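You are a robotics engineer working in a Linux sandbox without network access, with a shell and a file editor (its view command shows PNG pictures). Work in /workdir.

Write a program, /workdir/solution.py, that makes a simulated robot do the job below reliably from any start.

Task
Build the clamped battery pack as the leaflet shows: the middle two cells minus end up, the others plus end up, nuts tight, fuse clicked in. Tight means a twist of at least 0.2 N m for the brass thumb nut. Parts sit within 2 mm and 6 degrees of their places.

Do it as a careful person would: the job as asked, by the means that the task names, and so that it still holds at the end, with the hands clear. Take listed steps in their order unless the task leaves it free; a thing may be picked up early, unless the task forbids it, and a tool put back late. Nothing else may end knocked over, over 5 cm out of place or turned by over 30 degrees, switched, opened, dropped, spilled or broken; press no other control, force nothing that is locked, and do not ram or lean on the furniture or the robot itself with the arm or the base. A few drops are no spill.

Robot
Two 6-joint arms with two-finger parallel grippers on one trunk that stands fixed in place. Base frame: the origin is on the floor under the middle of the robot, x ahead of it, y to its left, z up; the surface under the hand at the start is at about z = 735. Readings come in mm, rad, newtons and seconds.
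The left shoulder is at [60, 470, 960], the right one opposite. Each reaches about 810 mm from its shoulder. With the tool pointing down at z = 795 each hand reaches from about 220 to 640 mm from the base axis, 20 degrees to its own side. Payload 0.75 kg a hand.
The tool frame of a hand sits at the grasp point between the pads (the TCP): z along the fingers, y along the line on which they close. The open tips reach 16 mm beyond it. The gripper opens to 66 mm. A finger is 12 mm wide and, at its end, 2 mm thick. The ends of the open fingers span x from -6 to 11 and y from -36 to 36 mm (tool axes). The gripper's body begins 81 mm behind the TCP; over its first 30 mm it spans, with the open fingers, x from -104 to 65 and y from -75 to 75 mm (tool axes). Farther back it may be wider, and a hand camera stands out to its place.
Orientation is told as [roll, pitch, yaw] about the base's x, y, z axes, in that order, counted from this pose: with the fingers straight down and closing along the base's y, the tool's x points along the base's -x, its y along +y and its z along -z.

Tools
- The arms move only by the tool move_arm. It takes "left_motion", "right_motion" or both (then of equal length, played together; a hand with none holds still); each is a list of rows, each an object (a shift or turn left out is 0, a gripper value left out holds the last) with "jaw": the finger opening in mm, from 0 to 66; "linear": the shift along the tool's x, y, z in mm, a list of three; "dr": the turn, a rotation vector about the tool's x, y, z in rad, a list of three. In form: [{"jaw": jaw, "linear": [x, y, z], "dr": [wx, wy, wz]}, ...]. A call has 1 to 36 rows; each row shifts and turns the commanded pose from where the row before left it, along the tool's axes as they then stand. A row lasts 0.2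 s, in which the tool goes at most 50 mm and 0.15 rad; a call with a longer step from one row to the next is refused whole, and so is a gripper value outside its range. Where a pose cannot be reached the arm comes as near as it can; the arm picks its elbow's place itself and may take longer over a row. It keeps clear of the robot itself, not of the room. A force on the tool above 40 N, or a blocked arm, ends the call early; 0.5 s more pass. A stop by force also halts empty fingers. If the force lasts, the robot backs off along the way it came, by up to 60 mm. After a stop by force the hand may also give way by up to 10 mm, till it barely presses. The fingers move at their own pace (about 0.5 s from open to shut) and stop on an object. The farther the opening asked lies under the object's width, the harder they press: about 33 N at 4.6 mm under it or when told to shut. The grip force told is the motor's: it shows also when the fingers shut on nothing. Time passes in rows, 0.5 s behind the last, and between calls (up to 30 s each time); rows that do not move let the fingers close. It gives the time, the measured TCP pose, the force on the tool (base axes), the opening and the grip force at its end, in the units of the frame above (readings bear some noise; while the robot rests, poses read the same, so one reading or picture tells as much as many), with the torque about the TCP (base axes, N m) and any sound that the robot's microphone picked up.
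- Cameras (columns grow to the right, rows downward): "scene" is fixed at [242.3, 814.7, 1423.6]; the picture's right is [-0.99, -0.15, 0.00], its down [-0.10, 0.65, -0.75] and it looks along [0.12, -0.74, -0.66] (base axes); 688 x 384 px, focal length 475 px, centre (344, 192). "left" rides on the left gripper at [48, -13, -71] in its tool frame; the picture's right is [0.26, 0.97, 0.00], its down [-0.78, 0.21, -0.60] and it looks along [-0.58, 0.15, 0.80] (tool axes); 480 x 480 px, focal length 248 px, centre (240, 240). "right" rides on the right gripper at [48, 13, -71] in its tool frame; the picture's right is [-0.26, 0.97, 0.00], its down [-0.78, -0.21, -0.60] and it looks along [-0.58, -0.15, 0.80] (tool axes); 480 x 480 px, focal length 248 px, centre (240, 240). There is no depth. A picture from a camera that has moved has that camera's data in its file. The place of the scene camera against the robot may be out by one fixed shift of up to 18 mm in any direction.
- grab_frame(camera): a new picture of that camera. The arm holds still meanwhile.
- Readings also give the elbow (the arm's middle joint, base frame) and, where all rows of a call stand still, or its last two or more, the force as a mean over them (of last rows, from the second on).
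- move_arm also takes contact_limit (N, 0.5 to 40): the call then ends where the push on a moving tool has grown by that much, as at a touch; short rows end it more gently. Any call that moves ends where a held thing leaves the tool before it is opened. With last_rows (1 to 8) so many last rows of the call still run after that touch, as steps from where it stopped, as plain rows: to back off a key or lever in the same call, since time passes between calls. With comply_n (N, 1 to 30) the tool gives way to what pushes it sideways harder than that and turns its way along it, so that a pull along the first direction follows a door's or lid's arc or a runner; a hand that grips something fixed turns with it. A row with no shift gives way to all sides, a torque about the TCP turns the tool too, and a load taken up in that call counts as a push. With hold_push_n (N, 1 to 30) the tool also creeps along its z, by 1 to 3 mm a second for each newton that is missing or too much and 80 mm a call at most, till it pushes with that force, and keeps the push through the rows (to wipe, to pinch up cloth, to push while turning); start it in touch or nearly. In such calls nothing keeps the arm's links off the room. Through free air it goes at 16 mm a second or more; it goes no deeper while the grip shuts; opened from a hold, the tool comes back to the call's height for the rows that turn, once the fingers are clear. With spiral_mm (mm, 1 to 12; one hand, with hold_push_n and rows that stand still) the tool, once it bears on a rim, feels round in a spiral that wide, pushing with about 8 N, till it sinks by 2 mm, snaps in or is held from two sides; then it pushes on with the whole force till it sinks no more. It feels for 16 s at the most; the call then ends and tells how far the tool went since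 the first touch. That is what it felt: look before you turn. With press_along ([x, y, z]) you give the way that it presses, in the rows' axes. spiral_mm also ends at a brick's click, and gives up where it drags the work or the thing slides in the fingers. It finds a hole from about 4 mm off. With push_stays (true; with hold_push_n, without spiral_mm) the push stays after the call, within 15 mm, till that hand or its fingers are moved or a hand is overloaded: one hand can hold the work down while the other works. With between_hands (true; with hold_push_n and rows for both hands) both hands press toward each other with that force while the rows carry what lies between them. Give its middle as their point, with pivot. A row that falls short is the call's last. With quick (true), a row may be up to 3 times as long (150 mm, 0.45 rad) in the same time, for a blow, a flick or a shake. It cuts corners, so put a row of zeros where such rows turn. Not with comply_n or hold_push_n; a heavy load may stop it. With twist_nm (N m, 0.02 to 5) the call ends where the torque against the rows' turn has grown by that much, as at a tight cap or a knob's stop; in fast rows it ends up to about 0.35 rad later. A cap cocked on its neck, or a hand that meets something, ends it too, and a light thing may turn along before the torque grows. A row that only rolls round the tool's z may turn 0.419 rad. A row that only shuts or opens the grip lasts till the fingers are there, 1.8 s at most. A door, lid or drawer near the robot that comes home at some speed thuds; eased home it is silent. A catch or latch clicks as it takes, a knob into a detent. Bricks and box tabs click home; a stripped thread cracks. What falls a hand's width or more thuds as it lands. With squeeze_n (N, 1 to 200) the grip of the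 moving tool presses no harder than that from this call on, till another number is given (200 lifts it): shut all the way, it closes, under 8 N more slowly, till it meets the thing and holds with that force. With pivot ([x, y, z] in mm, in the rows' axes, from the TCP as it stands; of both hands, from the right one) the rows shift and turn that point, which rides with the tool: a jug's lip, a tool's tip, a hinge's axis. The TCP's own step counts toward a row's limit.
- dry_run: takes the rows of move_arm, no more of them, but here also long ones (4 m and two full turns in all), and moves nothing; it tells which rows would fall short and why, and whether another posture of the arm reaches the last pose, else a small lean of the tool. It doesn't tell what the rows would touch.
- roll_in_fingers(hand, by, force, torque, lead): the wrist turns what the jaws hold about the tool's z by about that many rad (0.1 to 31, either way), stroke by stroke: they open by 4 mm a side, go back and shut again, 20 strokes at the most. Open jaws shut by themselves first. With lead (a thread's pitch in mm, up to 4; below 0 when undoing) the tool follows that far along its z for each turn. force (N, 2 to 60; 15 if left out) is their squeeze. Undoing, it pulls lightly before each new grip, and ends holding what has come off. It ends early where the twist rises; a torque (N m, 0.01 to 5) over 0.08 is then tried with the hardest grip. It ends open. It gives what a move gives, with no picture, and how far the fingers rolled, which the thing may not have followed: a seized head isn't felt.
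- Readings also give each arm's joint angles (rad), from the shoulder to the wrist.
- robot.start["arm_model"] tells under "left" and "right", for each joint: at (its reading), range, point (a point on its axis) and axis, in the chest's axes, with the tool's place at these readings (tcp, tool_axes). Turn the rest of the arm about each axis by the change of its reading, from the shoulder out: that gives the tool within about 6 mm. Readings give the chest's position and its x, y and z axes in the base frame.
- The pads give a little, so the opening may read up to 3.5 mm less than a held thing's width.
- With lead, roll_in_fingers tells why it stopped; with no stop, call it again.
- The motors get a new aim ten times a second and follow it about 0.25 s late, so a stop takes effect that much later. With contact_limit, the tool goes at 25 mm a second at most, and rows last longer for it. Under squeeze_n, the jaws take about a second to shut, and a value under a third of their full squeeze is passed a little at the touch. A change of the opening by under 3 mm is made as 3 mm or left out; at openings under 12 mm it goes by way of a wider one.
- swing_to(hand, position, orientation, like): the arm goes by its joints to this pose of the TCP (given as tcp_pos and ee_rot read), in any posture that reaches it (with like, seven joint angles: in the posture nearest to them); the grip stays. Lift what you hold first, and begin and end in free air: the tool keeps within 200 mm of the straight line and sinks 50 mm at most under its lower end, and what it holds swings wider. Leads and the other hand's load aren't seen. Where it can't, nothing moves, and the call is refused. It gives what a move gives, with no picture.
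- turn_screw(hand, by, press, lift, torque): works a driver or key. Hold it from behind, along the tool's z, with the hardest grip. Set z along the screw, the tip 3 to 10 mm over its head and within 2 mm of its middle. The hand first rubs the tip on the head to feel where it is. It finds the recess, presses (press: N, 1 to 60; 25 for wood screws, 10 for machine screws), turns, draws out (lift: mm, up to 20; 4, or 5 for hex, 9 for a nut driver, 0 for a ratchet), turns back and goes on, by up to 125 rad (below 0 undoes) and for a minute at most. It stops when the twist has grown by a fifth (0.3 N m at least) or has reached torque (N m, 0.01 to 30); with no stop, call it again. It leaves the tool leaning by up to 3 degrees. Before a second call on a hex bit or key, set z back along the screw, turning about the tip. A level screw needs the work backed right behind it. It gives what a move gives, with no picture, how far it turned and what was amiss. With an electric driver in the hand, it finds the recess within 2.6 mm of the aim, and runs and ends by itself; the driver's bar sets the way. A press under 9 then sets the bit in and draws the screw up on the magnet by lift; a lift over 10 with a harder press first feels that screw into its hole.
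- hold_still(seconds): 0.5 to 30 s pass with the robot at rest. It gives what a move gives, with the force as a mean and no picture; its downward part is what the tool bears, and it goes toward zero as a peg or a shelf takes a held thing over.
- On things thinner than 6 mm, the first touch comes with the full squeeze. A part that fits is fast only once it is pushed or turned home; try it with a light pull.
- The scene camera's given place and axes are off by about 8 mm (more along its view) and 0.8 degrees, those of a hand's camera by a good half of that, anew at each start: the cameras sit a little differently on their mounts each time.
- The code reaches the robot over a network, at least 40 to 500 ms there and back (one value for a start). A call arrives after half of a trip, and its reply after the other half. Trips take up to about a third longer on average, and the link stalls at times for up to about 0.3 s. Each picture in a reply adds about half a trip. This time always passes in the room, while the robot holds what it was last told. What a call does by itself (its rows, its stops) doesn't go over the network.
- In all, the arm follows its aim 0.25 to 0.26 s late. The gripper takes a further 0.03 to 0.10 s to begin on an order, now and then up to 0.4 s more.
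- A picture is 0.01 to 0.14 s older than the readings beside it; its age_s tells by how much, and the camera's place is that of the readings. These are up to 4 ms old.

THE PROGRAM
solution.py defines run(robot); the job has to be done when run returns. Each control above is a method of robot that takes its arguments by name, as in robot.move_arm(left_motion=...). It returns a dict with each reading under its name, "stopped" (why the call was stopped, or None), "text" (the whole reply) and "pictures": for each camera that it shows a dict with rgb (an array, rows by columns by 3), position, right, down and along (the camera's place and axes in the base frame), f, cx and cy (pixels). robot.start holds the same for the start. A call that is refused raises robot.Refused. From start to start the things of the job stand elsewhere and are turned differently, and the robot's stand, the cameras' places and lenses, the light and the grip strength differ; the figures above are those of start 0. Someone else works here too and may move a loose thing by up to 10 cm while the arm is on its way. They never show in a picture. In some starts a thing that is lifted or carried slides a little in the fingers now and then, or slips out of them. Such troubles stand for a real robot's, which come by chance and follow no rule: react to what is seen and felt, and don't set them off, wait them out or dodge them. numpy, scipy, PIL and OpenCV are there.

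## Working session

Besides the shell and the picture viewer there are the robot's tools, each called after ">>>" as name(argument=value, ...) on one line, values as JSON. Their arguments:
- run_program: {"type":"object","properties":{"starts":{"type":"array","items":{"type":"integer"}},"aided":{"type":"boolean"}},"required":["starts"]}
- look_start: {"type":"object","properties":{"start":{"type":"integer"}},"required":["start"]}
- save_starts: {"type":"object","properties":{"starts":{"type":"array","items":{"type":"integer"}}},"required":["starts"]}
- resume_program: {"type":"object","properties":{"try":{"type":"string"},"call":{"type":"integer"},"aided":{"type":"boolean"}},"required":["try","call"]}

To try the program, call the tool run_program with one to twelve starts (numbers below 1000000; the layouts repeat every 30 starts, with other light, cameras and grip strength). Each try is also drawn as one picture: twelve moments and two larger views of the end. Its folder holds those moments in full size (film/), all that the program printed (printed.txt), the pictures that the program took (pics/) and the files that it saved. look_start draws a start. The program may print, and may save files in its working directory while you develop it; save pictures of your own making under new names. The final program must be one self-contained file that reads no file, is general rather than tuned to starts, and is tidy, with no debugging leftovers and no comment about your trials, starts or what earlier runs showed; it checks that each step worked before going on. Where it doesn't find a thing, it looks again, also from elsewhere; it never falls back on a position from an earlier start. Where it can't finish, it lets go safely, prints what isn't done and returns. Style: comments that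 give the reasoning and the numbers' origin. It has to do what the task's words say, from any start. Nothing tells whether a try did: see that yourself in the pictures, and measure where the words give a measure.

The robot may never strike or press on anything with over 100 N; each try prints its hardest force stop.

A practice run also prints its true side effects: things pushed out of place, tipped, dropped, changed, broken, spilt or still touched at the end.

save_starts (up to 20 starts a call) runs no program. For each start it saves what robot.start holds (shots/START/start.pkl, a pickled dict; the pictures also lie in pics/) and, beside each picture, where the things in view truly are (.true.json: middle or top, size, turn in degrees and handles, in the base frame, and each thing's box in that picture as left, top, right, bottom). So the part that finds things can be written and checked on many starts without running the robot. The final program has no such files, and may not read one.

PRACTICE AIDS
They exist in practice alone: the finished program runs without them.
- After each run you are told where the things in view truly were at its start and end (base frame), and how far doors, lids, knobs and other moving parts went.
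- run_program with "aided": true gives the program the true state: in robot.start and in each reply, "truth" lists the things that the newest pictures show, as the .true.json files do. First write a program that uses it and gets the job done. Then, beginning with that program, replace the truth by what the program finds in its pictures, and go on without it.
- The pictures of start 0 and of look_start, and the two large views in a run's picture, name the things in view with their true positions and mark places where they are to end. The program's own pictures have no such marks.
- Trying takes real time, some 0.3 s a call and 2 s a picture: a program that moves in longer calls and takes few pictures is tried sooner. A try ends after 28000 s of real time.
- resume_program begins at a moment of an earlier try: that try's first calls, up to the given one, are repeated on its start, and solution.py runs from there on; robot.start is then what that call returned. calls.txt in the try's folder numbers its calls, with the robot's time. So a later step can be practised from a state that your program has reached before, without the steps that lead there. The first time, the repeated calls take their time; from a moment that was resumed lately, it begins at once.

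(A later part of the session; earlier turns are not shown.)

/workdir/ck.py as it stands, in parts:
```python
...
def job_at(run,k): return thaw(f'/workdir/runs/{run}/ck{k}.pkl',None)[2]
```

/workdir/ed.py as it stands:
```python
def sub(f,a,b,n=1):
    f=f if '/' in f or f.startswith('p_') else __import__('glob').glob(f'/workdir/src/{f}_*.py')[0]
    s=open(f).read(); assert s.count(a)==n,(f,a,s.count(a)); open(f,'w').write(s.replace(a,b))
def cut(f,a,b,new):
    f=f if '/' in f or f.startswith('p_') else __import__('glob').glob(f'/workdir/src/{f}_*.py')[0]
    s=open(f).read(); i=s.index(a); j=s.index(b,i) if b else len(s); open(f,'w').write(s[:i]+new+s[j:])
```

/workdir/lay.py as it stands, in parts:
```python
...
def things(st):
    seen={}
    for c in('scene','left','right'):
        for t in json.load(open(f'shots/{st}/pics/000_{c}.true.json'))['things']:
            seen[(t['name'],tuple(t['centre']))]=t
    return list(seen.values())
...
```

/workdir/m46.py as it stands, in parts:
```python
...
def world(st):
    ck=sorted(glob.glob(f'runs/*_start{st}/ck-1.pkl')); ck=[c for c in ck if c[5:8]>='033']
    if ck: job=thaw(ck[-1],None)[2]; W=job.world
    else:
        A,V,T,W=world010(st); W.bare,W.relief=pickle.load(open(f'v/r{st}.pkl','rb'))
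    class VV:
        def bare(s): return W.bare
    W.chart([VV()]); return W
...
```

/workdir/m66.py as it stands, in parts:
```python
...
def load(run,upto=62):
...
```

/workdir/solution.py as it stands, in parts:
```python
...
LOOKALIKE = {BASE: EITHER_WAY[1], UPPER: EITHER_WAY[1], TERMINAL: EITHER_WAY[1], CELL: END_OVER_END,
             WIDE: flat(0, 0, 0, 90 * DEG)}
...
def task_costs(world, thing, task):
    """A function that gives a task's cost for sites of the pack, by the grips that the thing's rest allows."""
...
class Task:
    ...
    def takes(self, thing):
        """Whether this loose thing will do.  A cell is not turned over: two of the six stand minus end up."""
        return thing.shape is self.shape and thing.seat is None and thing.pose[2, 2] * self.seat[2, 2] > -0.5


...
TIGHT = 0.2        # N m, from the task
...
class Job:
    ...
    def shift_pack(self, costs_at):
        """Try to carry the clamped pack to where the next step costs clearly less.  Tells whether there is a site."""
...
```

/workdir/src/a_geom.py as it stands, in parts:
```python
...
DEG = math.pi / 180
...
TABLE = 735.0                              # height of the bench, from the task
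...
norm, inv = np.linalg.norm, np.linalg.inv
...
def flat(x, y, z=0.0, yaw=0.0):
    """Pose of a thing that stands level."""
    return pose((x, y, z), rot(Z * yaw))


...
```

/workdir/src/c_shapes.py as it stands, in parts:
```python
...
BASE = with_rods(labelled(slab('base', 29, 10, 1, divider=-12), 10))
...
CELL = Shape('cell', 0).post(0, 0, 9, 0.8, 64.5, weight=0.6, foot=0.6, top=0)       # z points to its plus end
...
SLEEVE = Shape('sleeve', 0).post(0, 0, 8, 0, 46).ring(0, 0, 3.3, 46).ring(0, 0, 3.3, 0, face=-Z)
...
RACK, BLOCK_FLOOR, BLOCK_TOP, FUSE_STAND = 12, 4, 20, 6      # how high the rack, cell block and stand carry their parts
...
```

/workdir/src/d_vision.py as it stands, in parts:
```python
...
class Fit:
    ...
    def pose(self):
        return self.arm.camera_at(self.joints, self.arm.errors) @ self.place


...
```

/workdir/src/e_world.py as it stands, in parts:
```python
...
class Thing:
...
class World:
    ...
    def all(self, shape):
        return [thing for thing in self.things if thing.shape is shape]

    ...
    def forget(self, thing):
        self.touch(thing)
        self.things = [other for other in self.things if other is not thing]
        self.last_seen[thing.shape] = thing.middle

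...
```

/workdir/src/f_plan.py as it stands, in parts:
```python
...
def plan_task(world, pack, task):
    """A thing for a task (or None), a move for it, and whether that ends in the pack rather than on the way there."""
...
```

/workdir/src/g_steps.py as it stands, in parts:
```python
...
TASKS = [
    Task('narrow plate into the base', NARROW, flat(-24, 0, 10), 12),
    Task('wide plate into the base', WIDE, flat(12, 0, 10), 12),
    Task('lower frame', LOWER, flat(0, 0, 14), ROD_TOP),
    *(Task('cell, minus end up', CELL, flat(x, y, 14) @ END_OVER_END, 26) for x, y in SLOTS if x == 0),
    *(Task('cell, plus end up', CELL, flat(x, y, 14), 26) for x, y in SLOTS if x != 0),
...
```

```bash
cd /workdir; sed -n '/def advance/,/def clamp/p' src/g_steps.py | head -170; cat m93.py; grep -n "def orient" -A32 src/e_world.py; ls runs/048_start196/pics | tail -12; tail -12 runs/048_start196/calls.txt | cut -c1-200
```

```text
    def advance(self, task, make_do):
        """Make one try at a task, or look for a missing part of its shape, unless it is to make do with the others."""
        world = self.world
        if task.shape in world.missing() and self.at_pack(world.last_seen.get(task.shape, Z)):
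            thing = Thing(task.shape, self.pack @ task.seat)       # it may be in its seat after all
            thing.seat = task.seat.copy()
            views = self.views_of(self.pack[:3, 3] + Z * task.seat[2, 3], 3)
            self.inspect(views, task, thing, 10 if task.shape in PLATES else 3)
        if task in self.done:
            return
        if task.shape in world.missing() and not (make_do and any(map(task.takes, world.things))):
            if not self.search(task.shape):
                raise Lost(f'the {task.shape.name} is nowhere to be seen')
            return
        thing, move, final = plan_task(world, self.pack, task)
        if thing:
            return self.attempt(thing, move, task if final else None)
        for thing in filter(task.takes, world.things):
            if self.twist >= TIGHT and self.shift_pack(task_costs(world, thing, task)):
                return
            world.forget(thing)       # it may have been mistaken, so it is looked for anew
        raise Trouble(f'no hand can take the {task.shape.name}')

    def do(self, tasks):
        """Work till these tasks are done, always at the first that is not."""
        tries = dict.fromkeys(tasks, 0)
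        while task := next((task for task in tasks if task not in self.done), None):
            tries[task] += 1
            if tries[task] > 20:
                raise Trouble(f'the {task.shape.name} could not be built in')
            try:
                self.advance(task, tries[task] > 8)       # a missing part may yet show when others have been taken
            except Trouble as trouble:
                tries[task] += 7 * isinstance(trouble, Lost)       # three searches of the whole bench are enough
                self.recover(trouble)

    def place_base(self):
        """Bring the base to where both hands can work on it, after clearing that site."""
        world, site = self.world, None
        for _ in range(12):
            for shape in COUNTS:
                if not self.search(shape) and shape is BASE:
                    raise Trouble('the base is nowhere to be seen')
            if site is None:
                site = plan_site(world, TASKS)
            thing, move = plan_setup(world, site, TASKS)
            if not thing:
                world.touch(base := world.all(BASE)[0])
                base.seat, self.built, self.pack = pose(), [base], base.pose
                return
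            if move.arm:
                self.attempt(thing, move)
            else:       # something has been moved meanwhile
                site = None
        raise Trouble('the base could not be moved within reach')

    # ----- the nuts -----

    def stroke(self, arm, nut, angle, push, piece):
        """Turn a nut by one stroke of the wrist, as Arm.twist does, or till it is tight."""

        def tight(twist):
            nut.twists = sorted(nut.twists + [twist])[-2:]
            return nut.twists[0] >= TWISTS[0]

        def wound_up(height):
            """The hand so high over its grip on the nut's rim, with the wrist rolled back."""
            at, grip = pose(Z * (height + 4)) @ nut.pose, GRIPS[NUT].hands[0, 0]
            return at @ flat(0, 0, 0, STROKE / 2 - arm.sign * arm.joints_for(at @ grip)[5]) @ grip

        if norm((arm.hand - wound_up(0))[:3, 3]) < 18:       # it is there from the last stroke
            # So far off the nut's axis, a finger would hit it in rolling back.
            if norm((arm.hand @ inv(TCP_TO_HAND) - nut.pose)[:2, 3]) > 2.5:
                arm.line(pose(Z * 17) @ arm.hand, 6)
            arm.roll(arm.sign * arm.joints[5] - STROKE / 2)
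        else:
            self.raise_hands()
            self.travel(arm, wound_up(HOVER), opening(NUT_WIDTH))
        if not self.sight_pack(self.look(arm), False, 6):
            raise Trouble('the pack is not where it was')
        if norm((arm.hand - wound_up(0))[:3, 3] / (1.2, 1.2, 2)) > 1:
            arm.land(wound_up(0), 0.7, 1.2)
        arm.grip(0)
        if abs(arm.jaw - NUT_WIDTH + 1) > 3:
            raise Trouble('the fingers have missed the nut')
        turned = arm.twist(angle, push, piece, tight)
        nut.seat[2, 3] = max(nut.seat[2, 3] - LEAD * turned / (2 * math.pi), CLAMPED)
        self.move_pack(self.pack)
        arm.grip(opening(NUT_WIDTH))

    def run_down(self, nut):
        """Spin a nut down till it nearly bears.  A push of 10 N keeps the pack still under so little twist."""
        arm = min(self.arms, key=lambda arm: norm(nut.middle - shoulder(arm.sign)))
        for _ in range(12):
            angle = (nut.seat[2, 3] - CLAMPED - 0.3) / LEAD * 2 * math.pi
            if angle > 1:
                self.stroke(arm, nut, min(angle, STROKE), 10, STROKE)
        nut.twists = [0, 0]

    def shift_pack(self, costs_at):
        """Try to carry the clamped pack to where the next step costs clearly less.  Tells whether there is a site."""
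        self.raise_hands()
        pack = Thing(PACK, self.pack)
        pack.handled, move = True, plan_shift(self.world, pack, costs_at)
        if not move.arm or costs_at(move.end[None]) + 2.5 > costs_at(self.pack[None]):
            return False
        try:
            if self.pick(pack, move):
                self.set_down(pack, move)
        finally:
            self.move_pack(levelled(move.arm.hand @ pack.grip if move.arm.held else pack.pose, self.pack))
        if pack not in self.world.stays:
            self.find_pack()
        return True

    def hold_down(self, arm, nut, other):
        """Press on a nut with shut fingers, leaning back so far that the other hand can spin over the other nut."""
        arm.grip(0)
        arm.bend = -1
        # The tips' lower corners, 4.5 mm under their middle at this lean, come onto the nut's top.
        hands = np.array([looking(*carry(nut.pose, Z * 18.5), yaw, 66) for yaw in range(0, 360, 5)])
        gaps = np.array([norm((carry(hand, HAND_CORNERS * (1, arm.sign, 1)) - other.middle)[:, :2], axis=1).min()
                         for hand in hands])
        costs = strain(arm, hands) + (np.maximum(150 - gaps, 0) / 6) ** 2  # a spinning hand sweeps a radius of 112 mm
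        hand = hands[(costs + np.minimum(strain(arm, pose(Z * 90) @ hands), 20)).argmin()]
        if costs.min() < np.inf:
            arm.jump(arm.joints_for(pose(Z * 90) @ hand))
        if norm((arm.hand - hand)[:2, 3]) > 25 or arm.joints[4] > 0:
            raise Trouble(f'the {arm.side} hand cannot get to the pack')
        arm.land(pose(Z * 12) @ hand, 1.5, 4)
        arm.line(pose(Z * (hand[2, 3] - 2 - arm.hand[2, 3])) @ arm.hand, 3)
        for _ in range(2):       # the links bend under the first push, which takes some of it off
            arm.push(arm.joints, -Z * 14)

    def let_up(self, arm, other):
        """Take the hand that holds the pack down away.

        The robot may refuse so wide a swing.  Then the other hand makes room, and the swing is cut into shorter ones.
        """
        if arm.joints[4] < 0:
            arm.line(pose(Z * 90) @ arm.hand)
        for swings in (1, 1, 3, 6):
            arm.bend = 1
            for joints in np.linspace(arm.joints, arm.joints_for(PARKED[arm.side]), swings + 1)[1:]:
                arm.jump(joints)
            if arm.joints[4] > 0:
                return
            arm.bend = -1
            self.travel(other, PARKED[other.side])

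    def tighten(self, nut, other):
        """Tighten a nut, while the other hand keeps the pack from turning along."""
        x, last = nut.seat[0, 3], other.twists[0] >= TIGHT
        for _ in range(3):
            if awkwardness(self.pack, x) < 1 or not self.shift_pack(lambda sites: nut_costs(sites, x, last)):
                break
        holder, arm = sorted(self.arms, key=lambda arm: arm.sign * (nut.middle - other.middle)[1])
        self.raise_hands()
        self.travel(holder, PARKED[holder.side])
        try:
            self.hold_down(holder, other, nut)
            for wanted in TWISTS:
                if nut.twists[0] < wanted:
                    self.stroke(arm, nut, STROKE, 4, 0.2)  # once it bears, its twist grows by 0.1 N m in such a piece
            if nut.twists[0] < SURE:
                raise Trouble('a nut does not get tight')
        finally:
            arm.grip(opening(NUT_WIDTH))
            self.raise_hands()
            self.let_up(holder, arm)
from ck import *
job=job_at('041_start141',15); w=job.world; task=TASKS[15]; print(job.pack[:3,3])
nuts=[t for t in w.all(NUT) if t.seat is None]; w.things.remove(nuts[1]); n=nuts[0]; at=n.pose[:2,3].copy(); print(at)
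cases=[('up',flat(*at,TABLE)),('over',flat(*at,TABLE)@UPTURNED),('over',flat(600,-100,TABLE)@UPTURNED)]+[('side%d'%y,flat(*at,TABLE,y*DEG)@lying(19,12.4)[0]) for y in (0,90,180,270)]
for name,p in cases[int(sys.argv[1])::2]:
    n.pose=p; t0=time.time(); out=[]
    for i in range(4):
        t,m,f=plan_task(w,job.pack,task); out.append((round(m.cost,1),f,m.arm and (m.arm.side,m.end[:3,3].round().tolist(),round(m.end[2,2],1))))
        if f or not t: break
        n.pose=m.end
    print(name,*out,round(time.time()-t0,1))
211:    def orient(self, thing, views):
212-        """Some parts look much the same when turned.  Takes the turned pose if the pictures speak for it; tells so."""
213-        if thing.handled or thing.shape not in LOOKALIKE:
214-            return False
215-        turned, votes = thing.pose @ LOOKALIKE[thing.shape], 0
216-        blockers = self.blockers(thing, thing.pose)
217-        for view in views:
218-            fits = [view.sight(thing.shape, at, 3, blockers=blockers)
219-                    for at in (thing.pose, turned) if view.faces(thing.middle)]
220-            if fits and all(good(fit, 0.5, 0.3) for fit in fits):
221-                votes += (view.polarity(fits[0].pose, blockers) if thing.shape is CELL
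222-                          else fits[0].shown * (fits[0].merit - fits[1].merit))
223-        if votes < 0:
224-            thing.pose, thing.fits = turned, []
225-        return votes < 0
226-
227-    def chart(self, views):
228-        """Map the bare bench.  All else is taken to rise from its edge as steeply as the leaflet, 4 in 1."""
229-        self.bare |= np.any([view.bare() for view in views], 0)
230-        # The leaflet stands at the back, and the tallest of the other things are bottles of 88 mm.
231-        tallest = np.select([MAP[..., 0] < 250, MAP[..., 0] < 600], [0.0, 90.0], 300.0)
232-        for thing in self.things:
233-            near = distance_to(thing.footprint())
234-            if thing.underside < 2:
235-                self.bare |= near < 12               # its shadow, and the bench that it hides
236-            elif thing.seat is None and thing.grip is None:
237-                self.bare &= near > 8
238-                tallest[near < 30] = RACK / 2 if thing.shape in PLATES else BLOCK_TOP  # the rails are under the plates
239-        self.bare = cv2.morphologyEx(self.bare.astype('u1'), cv2.MORPH_CLOSE, np.ones((5, 5))) > 0  # specks are grain
240-        self.relief = np.dstack([MAP, np.minimum(4 * distance_to(self.bare) - 16, tallest)])[::4, ::4].reshape(-1, 3)
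241-        self.relief = self.relief[self.relief[:, 2] > 0] + Z * TABLE
242-
243-    def solids(self, but):
488_left.json
488_left.png
491_left.json
491_left.png
494_left.json
494_left.png
497_left.json
497_left.png
500_left.json
500_left.png
503_left.json
503_left.png
449 1034.2 s swing_to
450 1042.0 s move_arm
451 1042.0 s grab_frame
452 1042.9 s swing_to
453 1050.6 s move_arm
454 1050.7 s grab_frame
455 1052.1 s swing_to
456 1059.7 s move_arm
457 1060.5 s swing_to
458 1062.0 s move_arm
459 1063.7 s swing_to
460 1065.5 s swing_to
```

```bash
cd /workdir; cat lib.py | head -60; cat ck.py; sed -n '/^class World/,/def discover/p' src/e_world.py | head -130
```

```text
import glob,pickle,sys,time
exec(compile(''.join(open(p).read() for p in sorted(glob.glob('/workdir/src/[a-y]_*.py'))),'/workdir/solution.py','exec'))
from mont import mont
from scipy.spatial import cKDTree
np.set_printoptions(suppress=True,linewidth=200)
class Fake:
    start=None
def fake_arm(side):
    a=Arm.__new__(Arm); a.side=side; a.sign=1 if side=='left' else -1; a.errors=np.zeros(14); a.mount=None; a.held=None; return a
def mkview(a,d):
    a.joints=d['q']; a.jaw=d['jaw']; return View(d['pic'],a)
def draw(v,items,size=480,crop=True,col=(0,255,0)):
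    uv=np.vstack([v.outline(sh,T)[1] for sh,T in items]+[np.zeros((0,2))])
    if crop and len(uv):
        lo,hi=uv.min(0)-10,uv.max(0)+10; side=(hi-lo).max(); lo=(lo+hi-side)/2
    else: lo,side=np.zeros(2),480
    M=np.array([[-1,0,lo[0]+side],[0,-1,lo[1]+side]])*(size/side); im=cv2.warpAffine(v.rgb,M,(size,size),flags=cv2.INTER_CUBIC)
    for p in uv@M[:,:2].T+M[:,2]: cv2.circle(im,tuple((p*16).astype(int)),12 if crop else 6,col,-1,cv2.LINE_AA,4)
    return im
SHP={'pack base':BASE,'lower cell frame':LOWER,'upper cell frame':UPPER,'terminal plate':TERMINAL,'narrow copper plate':NARROW,'wide copper plate':WIDE,'pack cell':CELL,'spacer sleeve':SLEEVE,'brass thumb nut':NUT}
def truths(D):
    S={}
    for d in D:
        for t in d.get('truth') or []:
            if t['name'] in SHP: S[t['name'],tuple(t['centre'])]=(SHP[t['name']],flat(*t['centre'][:2],t['foot_top_z'][0],t['yaw']*DEG))
    return list(S.values())
class Stay:
    def __init__(s,sh,p): s.shape,s.pose,s.fits=sh,p,[]
def load010(st):
    D=pickle.load(open(f'/workdir/runs/010_start{st}/log.pkl','rb'))[:-1]; M=pickle.load(open('/workdir/mounts010.pkl','rb'))
    A=[fake_arm(s) for s in('left','right')]
    for a in A: a.mount=M[st,a.side]
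    return A,[mkview(A[d['side']=='right'],d) for d in D if d['tag']=='view'],truths(D)
def setwood(A,V):
    for a in A:
        W=[]
        for v in V:
            if v.arm is a:
                c=carry(inv(v.camera),grid(np.arange(280,620,10),np.arange(0,350,10),[735])); uv=v.pixels(c); u=(uv[v.shows(uv)&(c[:,2]>10)]+.5).astype(int); W.append(v.smooth[u[:,1],u[:,0]])
        a.wood=np.median(np.log(np.vstack(W)+4),0).astype('f4')
BYNAME={s.name:s for s in COUNTS}
def world010(st):
    A,V,T=load010(st); e,th=pickle.load(open(f'/workdir/v/w{st}.pkl','rb')); W=World(A); W.things=[Thing(BYNAME[n],p) for n,p in th]
    for a,x in zip(A,e): a.errors=x
    setwood(A,V); P=np.array([W.all(sh)[0].pose[:2,3] for sh in SLABS]); Q=np.array([[p[:2,3] for s,p in T if s is sh][0] for sh in SLABS])
    p,q=P-P.mean(0),Q-Q.mean(0); a=math.atan2((q[:,0]*p[:,1]-q[:,1]*p[:,0]).sum(),(p*q).sum()); M=flat(*P.mean(0),0,a)@flat(*-Q.mean(0))
    return A,V,[(s,M@p) for s,p in T],W
def measure(make,d,items,rounds=4,free=None,sink=.7,lean=.004):
    """items: [view, pose(base frame), blockers]"""
    free=free or list(d)
    for _ in range(rounds):
        Hs=np.eye(len(free))*.3; gs=np.zeros(len(free)); sh=make(d); alt=[make({**d,k:d[k]+1e-5}) for k in free]; Q=[]
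        for v,at,bl in items:
            f=v.sight(sh,at,3,sink,lean,bl)
            if not good(f,.65,.4): continue
            T=f.place; eye=inv(T)[:3,3]; P,uv,n,W=v.outline(sh,T,[(o,inv(v.camera)@p) for o,p in bl]); allP=sh.samples(eye)[0]; idx=cKDTree(allP).query(P)[1]; off,c=v.seek_edges(sh,uv,n,2)
            AP=[a.samples(eye)[0] for a in alt]
            if any(len(a)!=len(allP) for a in AP): continue
            res=lambda P,T:(v.pixels(carry(T,P))*n).sum(1); r0=res(P,T)
            Jp=np.array([(res(a[idx],T)-r0)/1e-5 for a in AP]).T; Jt=np.array([(res(P,T@step(e*1e-5))-r0)/1e-5 for e in np.eye(6)]).T
"""load a checkpoint into the CURRENT source"""
from lib import *
exec(open('/workdir/p_dev.py').read().split('class Rec:')[0]); 
class Rec: pass
def job_at(run,k): return thaw(f'/workdir/runs/{run}/ck{k}.pkl',None)[2]
class World:
    """The parts that have been found, and the lie of the bench round them."""

    def __init__(self, arms):
        self.arms, self.things = arms, []
        self.stays = []                              # things, each with its sightings at one place
        self.bare = np.zeros(MAP.shape[:2], bool)    # where there is nothing but the bench and loose parts
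        self.relief = np.zeros((0, 3))               # points on top of whatever else there is
        self.last_seen = {}                          # for each shape, where one of them went missing

    def all(self, shape):
        return [thing for thing in self.things if thing.shape is shape]

    def others(self, but):
        """All things but this one.  The pack stands for all that is built into it."""
        return [thing for thing in self.things
                if thing is not but and (thing.seat is None or not but or but.shape is not PACK)]

    def with_only(self, things):
        """A world to plan in that has just these things."""
        world = copy.copy(self)
        world.things = list(things)
        return world

    def missing(self):
        return [shape for shape, count in COUNTS.items() if len(self.all(shape)) < count]

    def touch(self, thing):
        """The thing may be moved from now on, so later sightings do not go with the earlier ones."""
        if thing in self.stays:
            stay = self.stays[self.stays.index(thing)] = Thing(thing.shape, thing.pose)
            stay.fits, thing.fits = thing.fits, []

    def calibrate(self):
        if any(stay.fits for stay in self.stays):
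            calibrate(self.arms, [stay for stay in self.stays if stay.fits])

    def blockers(self, but, at):
        """What may hide a thing at this pose: the other things near it, and the block or stand that it is in."""
        near = [(thing.shape, thing.pose) for thing in self.others(but) if norm(thing.middle[:2] - at[:2, 3]) < 150]
        if but.shape is CELL and abs(carry(at, CELL.middle)[2] - TABLE - BLOCK_FLOOR - CELL.middle[2]) < 2:
            near.append((WELL, flat(*at[:2, 3], TABLE)))
        if but.shape is FUSE and at[2, 2] > 0.9 and abs(at[2, 3] - TABLE - FUSE_STAND) < 2:
            near.append((STAND, at))
        return near

    def sight(self, view, thing, span, sink=1.0, lean=0.005):
        if thing.askew:
            sink, lean = 4.0, 0.1
        return view.sight(thing.shape, thing.pose, span, sink, lean, self.blockers(thing, thing.pose))

    def find_bearings(self, views):
        """Calibrate roughly on the four big parts, which can be told even from a camera that is 6 degrees out."""
        stays = []
        for stance in STANCES[:len(SLABS)]:
            fits = {view: best_of(view.sight(stance.shape, at @ rest, 10, sink=10, lean=0.05)
                                  for at in view.candidates(stance, [])[:3] for rest in stance.rests) for view in views}
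            fits = {view: fit for view, fit in fits.items() if good(fit, 0.85, 0.6)}
            if fits:
                first = best_of(fits.values()).pose
                stays.append(Thing(stance.shape, flat(*first[:2, 3], TABLE, yaw_of(first))))
                for view, fit in fits.items():
                    if stance.shape.ends == 2 and fit.pose[:3, 0] @ first[:3, 0] < 0:
                        fit = view.fit(stance.shape, fit.place @ EITHER_WAY[1], spread(5, 0.05))
                    stays[-1].fits.append(fit)
        if stays:
            calibrate(self.arms, stays)

    def discover(self, shape, views, usual=True, askew=False):
```

```bash
cd /workdir; grep -n "def polarity" -A26 src/d_vision.py; grep -n "def forget" -A12 src/e_world.py; sed -n '/def discover/,/def orient/p' src/e_world.py; ls runs/048_start196/film; python3 - <<'E'
import glob,cv2,json,numpy as np
fs=sorted(glob.glob('runs/048_start196/pics/*_*.png')); out=[]
for f in fs:
    if 'scene' in f: continue
    j=json.load(open(f[:-4]+'.json'))
    try: p,r,d,a=(np.array(j[k]) for k in('position','right','down','along'))
    except Exception as e: print(j); break
    q=np.array([338,-68,803])-p; z=q@a
    if z<30 or np.linalg.norm(q)>330: continue
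    u,v=j['cx']+j['f']*(q@r)/z,j['cy']+j['f']*(q@d)/z
    if 30<u<450 and 30<v<450:
        im=cv2.imread(f); s=60; M=np.array([[1.6,0,-1.6*(u-s)],[0,1.6,-1.6*(v-s)]]); c=cv2.warpAffine(im,M,(192,192),flags=cv2.INTER_CUBIC); cv2.putText(c,f.split('/')[-1][:5],(2,14),0,.5,(0,255,0)); out.append(c)
print(len(out)); out=out[-35:]; out+=[out[0]*0]*(-len(out)%7)
cv2.imwrite('m196.png',np.vstack([np.hstack(out[i:i+7]) for i in range(0,len(out),7)]))
E
```

```text
303:    def polarity(self, at, blockers):
304-        """Above 0 where a cell at this pose has its black band at the minus end, below 0 where at the other."""
305-        place = inv(self.camera) @ at
306-        eye = inv(place)[:3, 3]
307-        facing = math.atan2(eye[1], eye[0]) + np.linspace(-0.8, 0.8, 9)
308-        votes = 0
309-        for z, way in ((4.5, -1), (60.5, 1)):
310-            points = np.c_[9 * np.cos(facing), 9 * np.sin(facing), np.full(9, z)]
311-            seen = carry(place, points)
312-            keep = self.shows(self.pixels(seen))
313-            for other, where in blockers:
314-                keep &= ~other.hides(carry(inv(where) @ at, points), inv(where)[:3] @ self.camera[:, 3], 1)
315-            wide = min(4, 6 * self.focal * norm(eye[:2]) / norm(seen[4]) ** 2)       # the band, in pixels
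316-            votes += way * wide * keep @ self.sample(self.colour('purple'), place[None], points)[0] / 9
317-        return votes
318-
319-    def copper(self, plate, at):
320-        """1 if a plate's face shows at this pose, -1 if not.
321-
322-        An empty pocket has the same outline, but grey plastic or the cells' caps in it.  Copper may be pale as wood.
323-        """
324-        points = np.vstack([circle(4) + (x, y) for x in ((-12, 12) if plate is WIDE else (0,)) for y in (-12, 12)])
325-        return self.sample(self.colour('warm'), (inv(self.camera) @ at)[None], np.insert(points, 2, 4, axis=1)).mean()
326-
327-    def rim(self, plate, seat, blockers):
328-        """Measure how far outside its seat a plate's rim shows, on each half of a side that is in plain view.
329-
184:    def forget(self, thing):
185-        self.touch(thing)
186-        self.things = [other for other in self.things if other is not thing]
187-        self.last_seen[thing.shape] = thing.middle
188-
189-    def weigh(self, thing, stance, at, views):
190-        """The evidence for a thing.  A true part has its edges and colours in every picture that shows its place."""
191-        total, par = 0, 0.7 if thing.shape is CELL else 0.8       # a cell's cap may glare so that its rings do not show
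192-        for view in views:
193-            fit = self.sight(view, thing, 3) if view.faces(thing.middle) else None
194-            if fit and fit.shown > 0.3:
195-                likeness = view.likeness(stance, fit.pose @ inv(thing.pose) @ at) / fit.shown ** 0.5
196-                evidence = fit.shown * (2 * (fit.share - par) + max(likeness - 0.45, -0.35))      # glare spoils colours
    def discover(self, shape, views, usual=True, askew=False):
        """Add the things of this shape that the pictures show, the most convincing first."""
        options = []
        for stance in STANCES:
            for view in views if stance.shape is shape and (askew or stance.usual == usual) else ():
                for at in view.candidates(stance, self.things):
                    if askew and norm(at[:2, 3] - self.last_seen[shape][:2]) > 130:
                        continue
                    if min(norm((at[:3, 3] - shoulder(arm.sign))[:2]) for arm in self.arms) > 765:
                        continue       # no hand gets so far; the leaflet there has drawings of the parts
                    if any(stance is other and norm((at - spot)[:2, 3]) < 6
                           and (weight > 0.25 or abs(at[:3, 0] @ spot[:3, 0]) > 0.95)
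                           for weight, other, spot, _ in options):
                        continue       # this has been tried from another picture
                    fits = {self.sight(view, Thing(shape, pose(Z * 5 * askew) @ at @ rest, askew), 6): rest
                            for rest in stance.rests}
                    fit = best_of(fits)
                    if good(fit, 0.72, 0.3):
                        thing = Thing(shape, fit.pose if askew else levelled(fit.pose, at @ fits[fit]), askew)
                        at = thing.pose @ inv(fits[fit])
                        self.orient(thing, views)
                        options.append((self.weigh(thing, stance, at, views), stance, at, thing))
        before = len(self.things)
        for weight, _, _, thing in sorted(options, key=lambda option: -option[0]):
            if weight > 0.25 and shape in self.missing() and not self.overlaps(thing):
                self.things.append(thing)
                self.stays += [] if askew else [thing]
        if len(self.things) > before and shape in self.missing():       # the new ones explain what they hide
            self.discover(shape, views, usual, askew)

    def rummage(self, shape, views):
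        """Look for a thing that lies or leans on others.  It may have their colour, so edges count most."""
        lost, options = self.last_seen[shape][:2], []
        hosts = [thing for thing in self.things if norm(thing.middle[:2] - lost) < 190]
        tops = {4 * round((carry(host.pose, host.shape.hulls[0])[:, 2].max() - TABLE) / 4) for host in hosts}
        rest, near = [view.without(hosts, shape) for view in views], norm(MAP - lost, axis=2) < 150
        for stance in [mishap for usual in on_bench(shape) for mishap in usual.mishaps(tops | {RACK, BLOCK_TOP})]:
            for yaw, score in pattern_scores(stance, views):
                likely = near & (score > 0.3)
                for way in stance.rests if likely.any() else ():
                    places = pose(np.insert(MAP[likely], 2, TABLE, axis=1), rot(Z * yaw)) @ way
                    edges = np.mean([view.match(shape, inv(view.camera) @ places) for view in rest], 0)
                    options.append(max(zip(edges + score[likely] / 3, places), key=lambda option: option[0]))
        taken = self.solids(None)
        for score, at in sorted(options, key=lambda option: -option[0])[:60]:
            thing = Thing(shape, at)
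            under = taken[norm(taken[:, :2] - thing.middle[:2], axis=1) < 4, 2].max(initial=TABLE)
            if score > 0.4 and under < thing.middle[2]:
                gap = TABLE + thing.underside - under       # it cannot float just over what is under its middle
                share, thing.pose = locate(shape, pose(-Z * gap * (gap < 9)) @ at, views)
                if share > (0.6 if thing.stacked else 0.75) and under < thing.middle[2]:
                    return self.things.append(thing)

    def review(self, views):
        """Forget the loose things that these pictures should show and do not, and add those that are missing."""
        for thing in [thing for thing in self.things if thing.seat is None and thing.grip is None]:
            fits = [self.sight(view, thing, 5) for view in views if view.faces(thing.middle)]
            fits = [fit for fit in fits if good(fit, 0, 0.6)]
            if fits and not any(good(fit, 0.6) for fit in fits):
                self.forget(thing)
        for usual, askew in ((True, False), (False, False), (False, True)):
            for shape in self.missing():
                if not askew or shape in self.last_seen:
                    self.discover(shape, views, usual, askew)
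        self.chart(views)

    def forget(self, thing):
        self.touch(thing)
        self.things = [other for other in self.things if other is not thing]
        self.last_seen[thing.shape] = thing.middle

    def weigh(self, thing, stance, at, views):
        """The evidence for a thing.  A true part has its edges and colours in every picture that shows its place."""
        total, par = 0, 0.7 if thing.shape is CELL else 0.8       # a cell's cap may glare so that its rings do not show
        for view in views:
            fit = self.sight(view, thing, 3) if view.faces(thing.middle) else None
            if fit and fit.shown > 0.3:
                likeness = view.likeness(stance, fit.pose @ inv(thing.pose) @ at) / fit.shown ** 0.5
                evidence = fit.shown * (2 * (fit.share - par) + max(likeness - 0.45, -0.35))      # glare spoils colours
                # Within 20 degrees or so of a cell's axis, that glare hides all of it.
                if thing.shape is CELL and evidence < 0:
                    evidence *= min(1, norm(unit(inv(fit.place)[:3, 3] - Z * 65)[:2]) / 0.4) ** 2
                total += evidence
                if good(fit):
                    thing.fits.append(fit)
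        return total

    def overlaps(self, thing):
        """Whether it would take up another thing's room.  One that lies askew may have its rim on another."""
        inner = distance_to(~thing.footprint())
        inner = inner > (0.8 * inner.max() if thing.askew else 3)
        return any((inner & other.footprint()).any() for other in self.things if other.grip is None)

    def orient(self, thing, views):
00_0s.png
01_23s.png
02_65s.png
03_94s.png
04_196s.png
05_246s.png
06_352s.png
07_437s.png
08_601s.png
09_753s.png
10_1001s.png
11_1066s.png
58
```

View /workdir/m196.png

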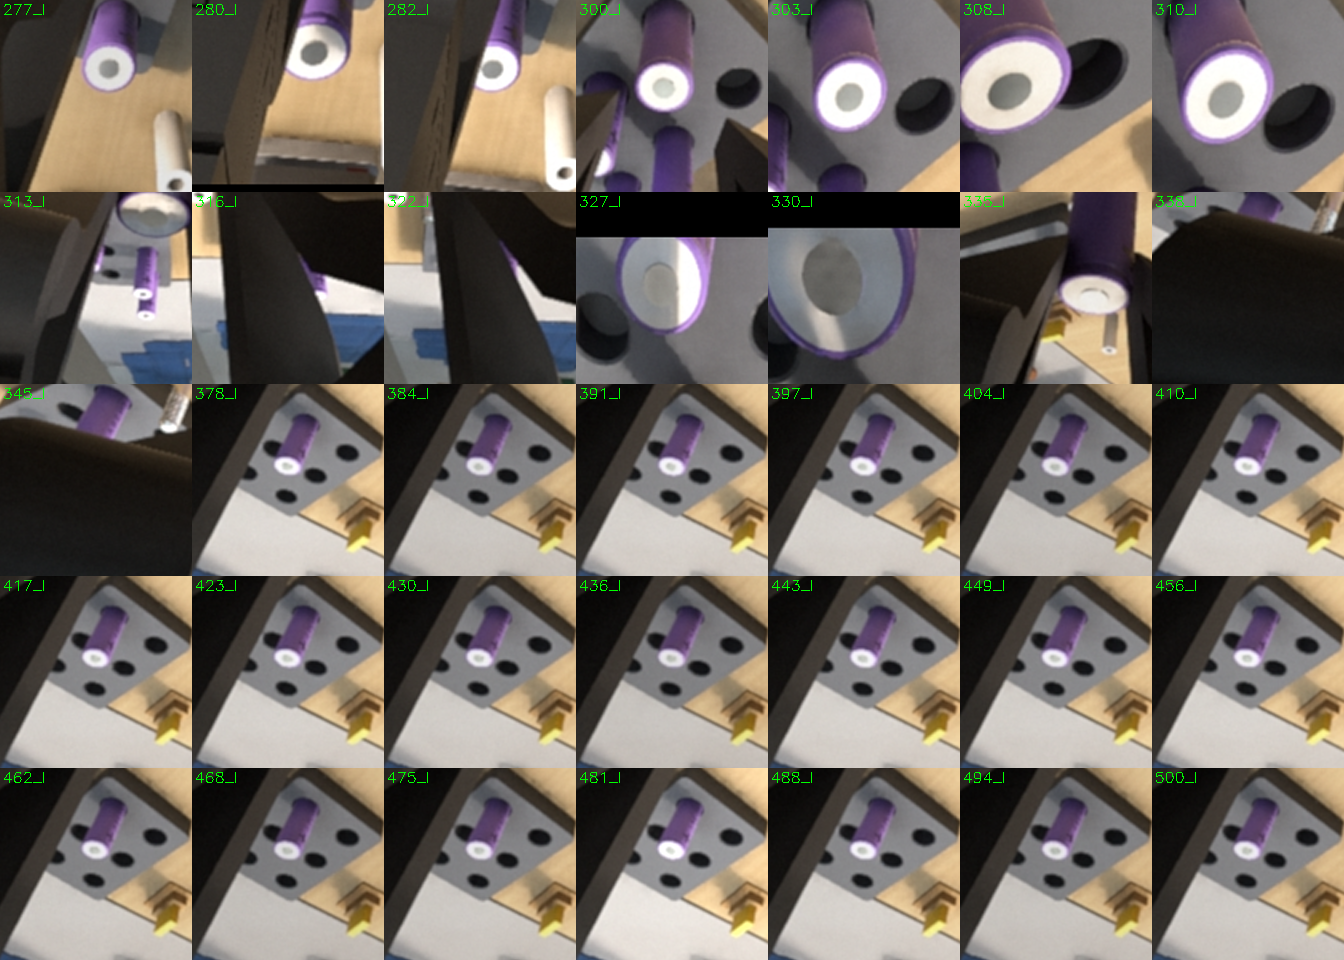

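```bash
cd /workdir; export OMP_NUM_THREADS=1 OPENBLAS_NUM_THREADS=1; sed -n '/def attempt/,/def advance/p' src/g_steps.py; cat > m94.py <<'E'
from ck import *
job=job_at('041_start141',15); w=job.world; w.relief=np.zeros((0,3))
for yaw in (-90,90):
  pack=flat(322,102,TABLE,yaw*DEG); w.things=[]
  b=Thing(BASE,pack); b.seat=pose(); w.things.append(b); todo=None
  for t in TASKS[:9]:
    at=pack@t.seat
    if t.shape is CELL and norm(at[:2,3]-(334,78))<5: todo=t; continue
    th=Thing(t.shape,at); th.seat=t.seat; w.things.append(th)
  w.things+= [Thing(CELL,flat(338,-68,TABLE+BLOCK_FLOOR)),Thing(SLEEVE,flat(297,-10,TABLE))]
  t,m,f=plan_task(w,pack,todo); print(yaw,TASKS.index(todo),m.cost,f,m.arm and m.arm.side)
E
timeout 100 python3 m94.py; grep -n "" runs/048_start196/calls.txt | sed -n 318,350p | cut -c1-60 | tr '\n' ';'
```

```text
    def attempt(self, thing, move, task=None):
        """Take a thing, and either build it in for a task or set it down elsewhere."""
        try:
            if self.pick(thing, move):
                self.build_in(task, thing, move) if task else self.set_down(thing, move)
        except Trouble as trouble:
            if not move.arm.held and thing not in self.built:
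                self.world.forget(thing)
            self.recover(trouble)

    def advance(self, task, make_do):
-90 8 6.5388103602653835 True left
90 5 6.607817507096778 True left
318:318 590.7 s swing_to;319:319 598.5 s move_arm;320:320 601.1 s move_arm;321:321 601.1 s grab_frame;322:322 603.5 s move_arm;323:323 605.6 s move_arm;324:324 605.7 s grab_frame;325:325 607.5 s move_arm;326:326 608.9 s move_arm;327:327 610.4 s move_arm;328:328 611.8 s move_arm;329:329 612.8 s move_arm;330:330 614.6 s move_arm;331:331 616.9 s move_arm;332:332 617.0 s grab_frame;333:333 618.6 s move_arm;334:334 628.7 s move_arm;335:335 629.5 s swing_to;336:336 635.0 s move_arm;337:337 635.1 s grab_frame;338:338 635.9 s swing_to;339:339 643.7 s move_arm;340:340 643.8 s grab_frame;341:341 649.1 s swing_to;342:342 656.9 s move_arm;343:343 656.9 s grab_frame;344:344 657.7 s swing_to;345:345 665.5 s move_arm;346:346 665.6 s grab_frame;347:347 670.7 s swing_to;348:348 678.5 s move_arm;349:349 678.5 s grab_frame;350:350 679.4 s swing_to;
```

```bash
cd /workdir; sed -n '/def recover/,/def attempt/p' src/g_steps.py; sed -n '/def inspect/,/def line_up/p' src/g_steps.py | head -60; python3 - <<'E'
import glob,cv2,numpy as np
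fs=[f for f in sorted(glob.glob('runs/048_start196/pics/*_*.png')) if 'scene' not in f and 345<=int(f.split('/')[-1][:3])<=388]
out=[]
for f in fs[-12:]:
    c=cv2.resize(cv2.imread(f),(360,360)); cv2.putText(c,f.split('/')[-1][:5],(2,14),0,.5,(0,255,0)); out.append(c)
out+=[out[0]*0]*(-len(out)%4)
cv2.imwrite('m196b.png',np.vstack([np.hstack(out[i:i+4]) for i in range(0,len(out),4)]))
E
```

```text
    def recover(self, trouble):
        for _ in range(4):
            print(f'Trouble: {trouble}.')
            try:
                return self.free_hands()
            except Trouble as further:
                trouble = further
        raise trouble

    def attempt(self, thing, move, task=None):
    def inspect(self, views, task, thing, span=3):
        """See whether a thing is in its seat.  If so, its task is done and it is part of the pack from now on."""
        off = self.offset(views, task, thing, span)
        self.built = [other for other in self.built if other is not thing]
        self.world.things = self.world.others(thing) + [thing]
        self.done.pop(task, None)
        seat = self.pack @ thing.seat
        if off is None:
            seated = False
        elif task.shape in PLATES:
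            # Its corners show up to 0.8 mm off when it is in its pocket, and 1.3 or more with an edge up on the ridge.
            corners = thing.shape.hulls[0]
            seated = np.abs(carry(off, corners) - corners)[:, :2].max() < 1.05
        else:                 # one picture tells the height to a few mm; a part that is hung up stands at its gate
            seated = norm(self.miss(thing, seat @ off) / (3, 3, np.clip(task.gate / 2, 4, 6))) < 1
        if seated:
            self.done[task] = thing
            self.built.append(thing)
            self.move_pack(self.pack)
        elif off is not None and task.shape in PLATES:
            thing.pose, thing.seat = levelled(seat @ off, pose(Z * 2) @ seat), None
        else:
            thing.pose = seat
            self.world.forget(thing)

    def line_up(self, arm, task, over, height):
```

View /workdir/m196b.png

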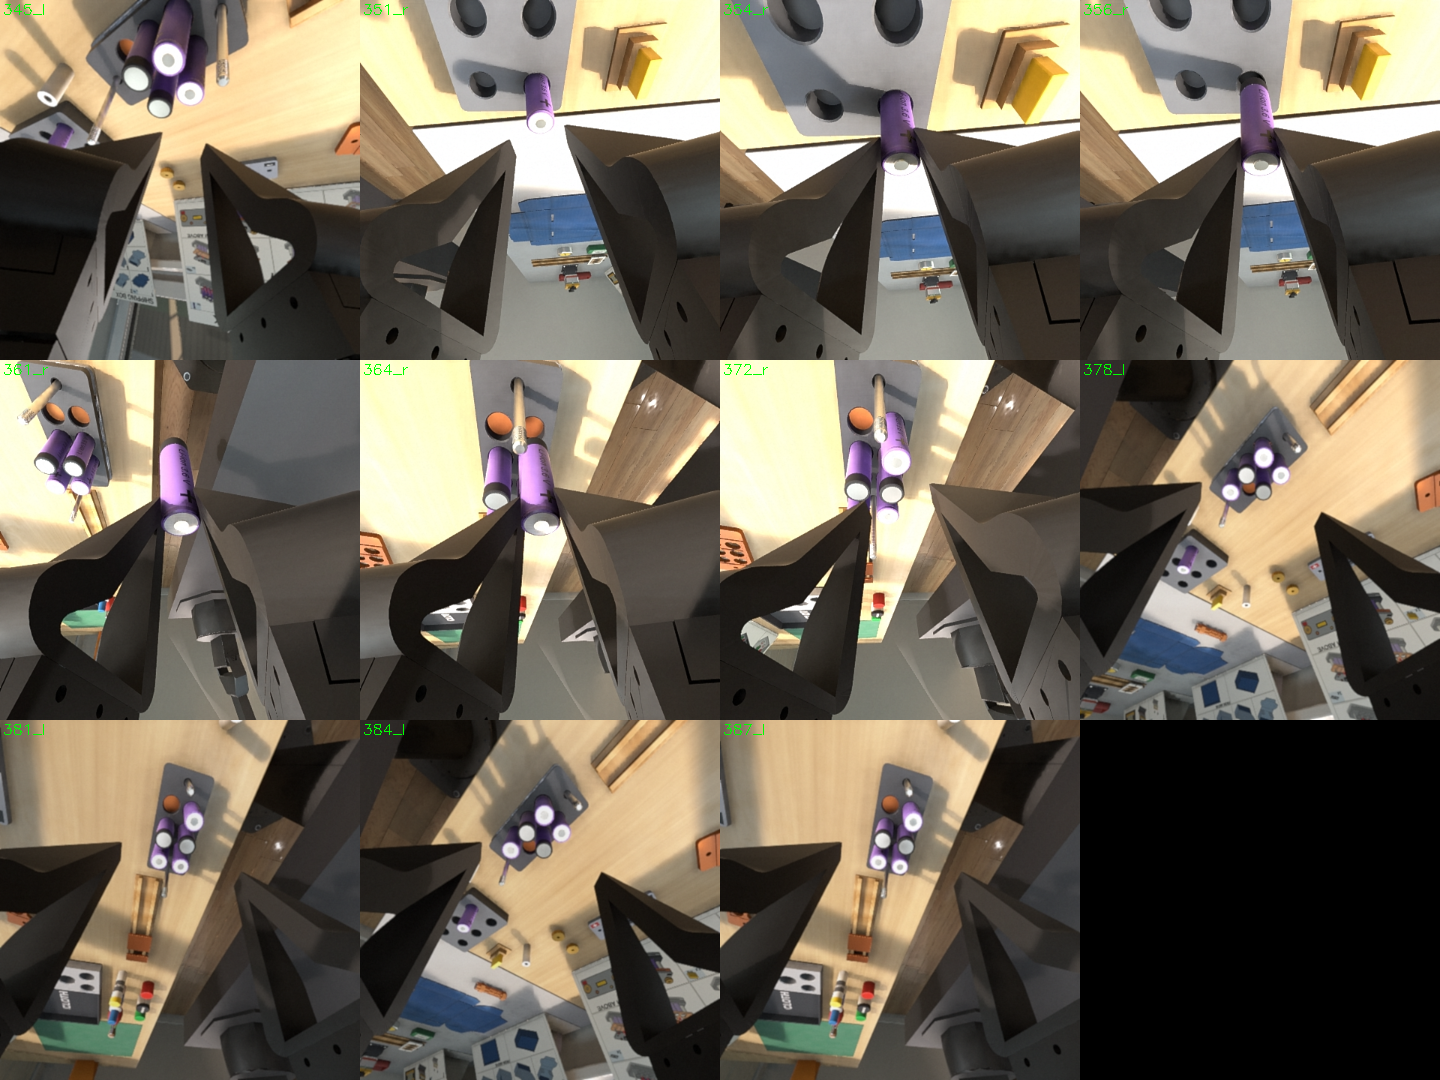

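```bash
cd /workdir; sed -n '/def free_hands/,/def recover/p' src/g_steps.py; python3 - <<'E'
import glob,cv2,numpy as np
fs=[f for f in sorted(glob.glob('runs/048_start196/pics/*_*.png')) if 'scene' not in f and 296<=int(f.split('/')[-1][:3])<=345]
out=[]
for f in fs[-20:]:
    c=cv2.resize(cv2.imread(f),(290,290)); cv2.putText(c,f.split('/')[-1][:5],(2,14),0,.5,(0,255,0)); out.append(c)
out+=[out[0]*0]*(-len(out)%5)
cv2.imwrite('m196b.png',np.vstack([np.hstack(out[i:i+5]) for i in range(0,len(out),5)]))
E
```

```text
    def free_hands(self):
        """After any trouble: get the hands clear and empty, and learn where the pack now is."""
        for arm in self.arms:
            if arm.held and not arm.holds():
                arm.held.pose = arm.hand @ arm.held.grip
                self.world.forget(arm.held)
                arm.held = None
        self.raise_hands()
        for arm in self.arms:
            if arm.held:
                arm.held.seat = None
                self.put_down(arm)
        if self.built:
            self.find_pack()

    def recover(self, trouble):
```

View /workdir/m196b.png

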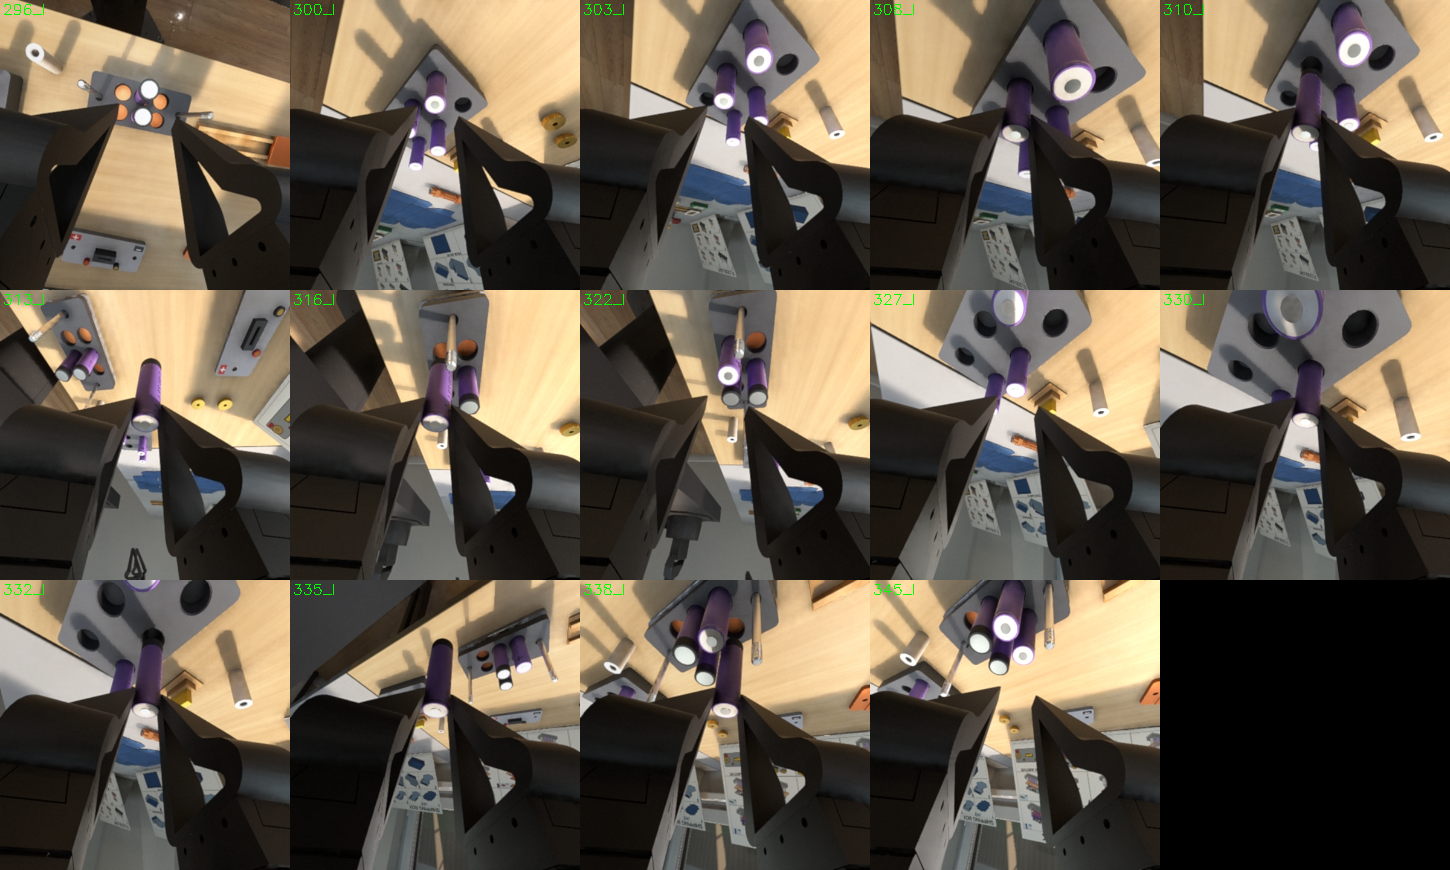

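```bash
cd /workdir; export OMP_NUM_THREADS=1 OPENBLAS_NUM_THREADS=1; cp solution.py solution_048.py; cp -r src src_bak12; sed -n '/^class Thing/,/def middle/p' src/e_world.py; python3 - <<'E'
from ed import *
sub('e',"""        turned, votes = thing.pose @ LOOKALIKE[thing.shape], 0
""","""        # A cell's band is narrow and one picture may mislead, so the earlier ones keep their say.
        turned, votes = thing.pose @ LOOKALIKE[thing.shape], thing.votes if thing.shape is CELL else 0
""")
sub('e',"""            thing.pose, thing.fits = turned, []
        return votes < 0
""","""            thing.pose, thing.fits = turned, []
        thing.votes = abs(votes)
        return votes < 0
""")
sub('g',"""        for thing in filter(task.takes, world.things):
            if self.twist >= TIGHT and self.shift_pack(task_costs(world, thing, task)):
                return
            world.forget(thing)       # it may have been mistaken, so it is looked for anew
""","""        for thing in [thing for thing in world.all(task.shape) if thing.seat is None]:
            if self.twist >= TIGHT and task.takes(thing) and self.shift_pack(task_costs(world, thing, task)):
                return
            world.forget(thing)       # it or its way up may have been mistaken, so it is looked for anew
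""")
E
grep -n "self.handled" src/e_world.py
```

```text
class Thing:
    def __init__(self, shape, at, askew=False):
        self.shape, self.pose = shape, at
        self.fits = []           # the sightings since it was last touched
        self.grip = None         # its pose in the hand frame, while it is held
        self.seat = None         # its pose in the pack, once it is built in
        self.askew = askew       # it has fallen onto something else, so its height and tilt are only roughly known
        self.handled = False     # once it has been held, pictures are no longer asked which way round it is
        self.twists = [0, 0]     # of a nut, the two highest that were read in tightening it

    @property
    def middle(self):
13:        self.handled = False     # once it has been held, pictures are no longer asked which way round it is
```

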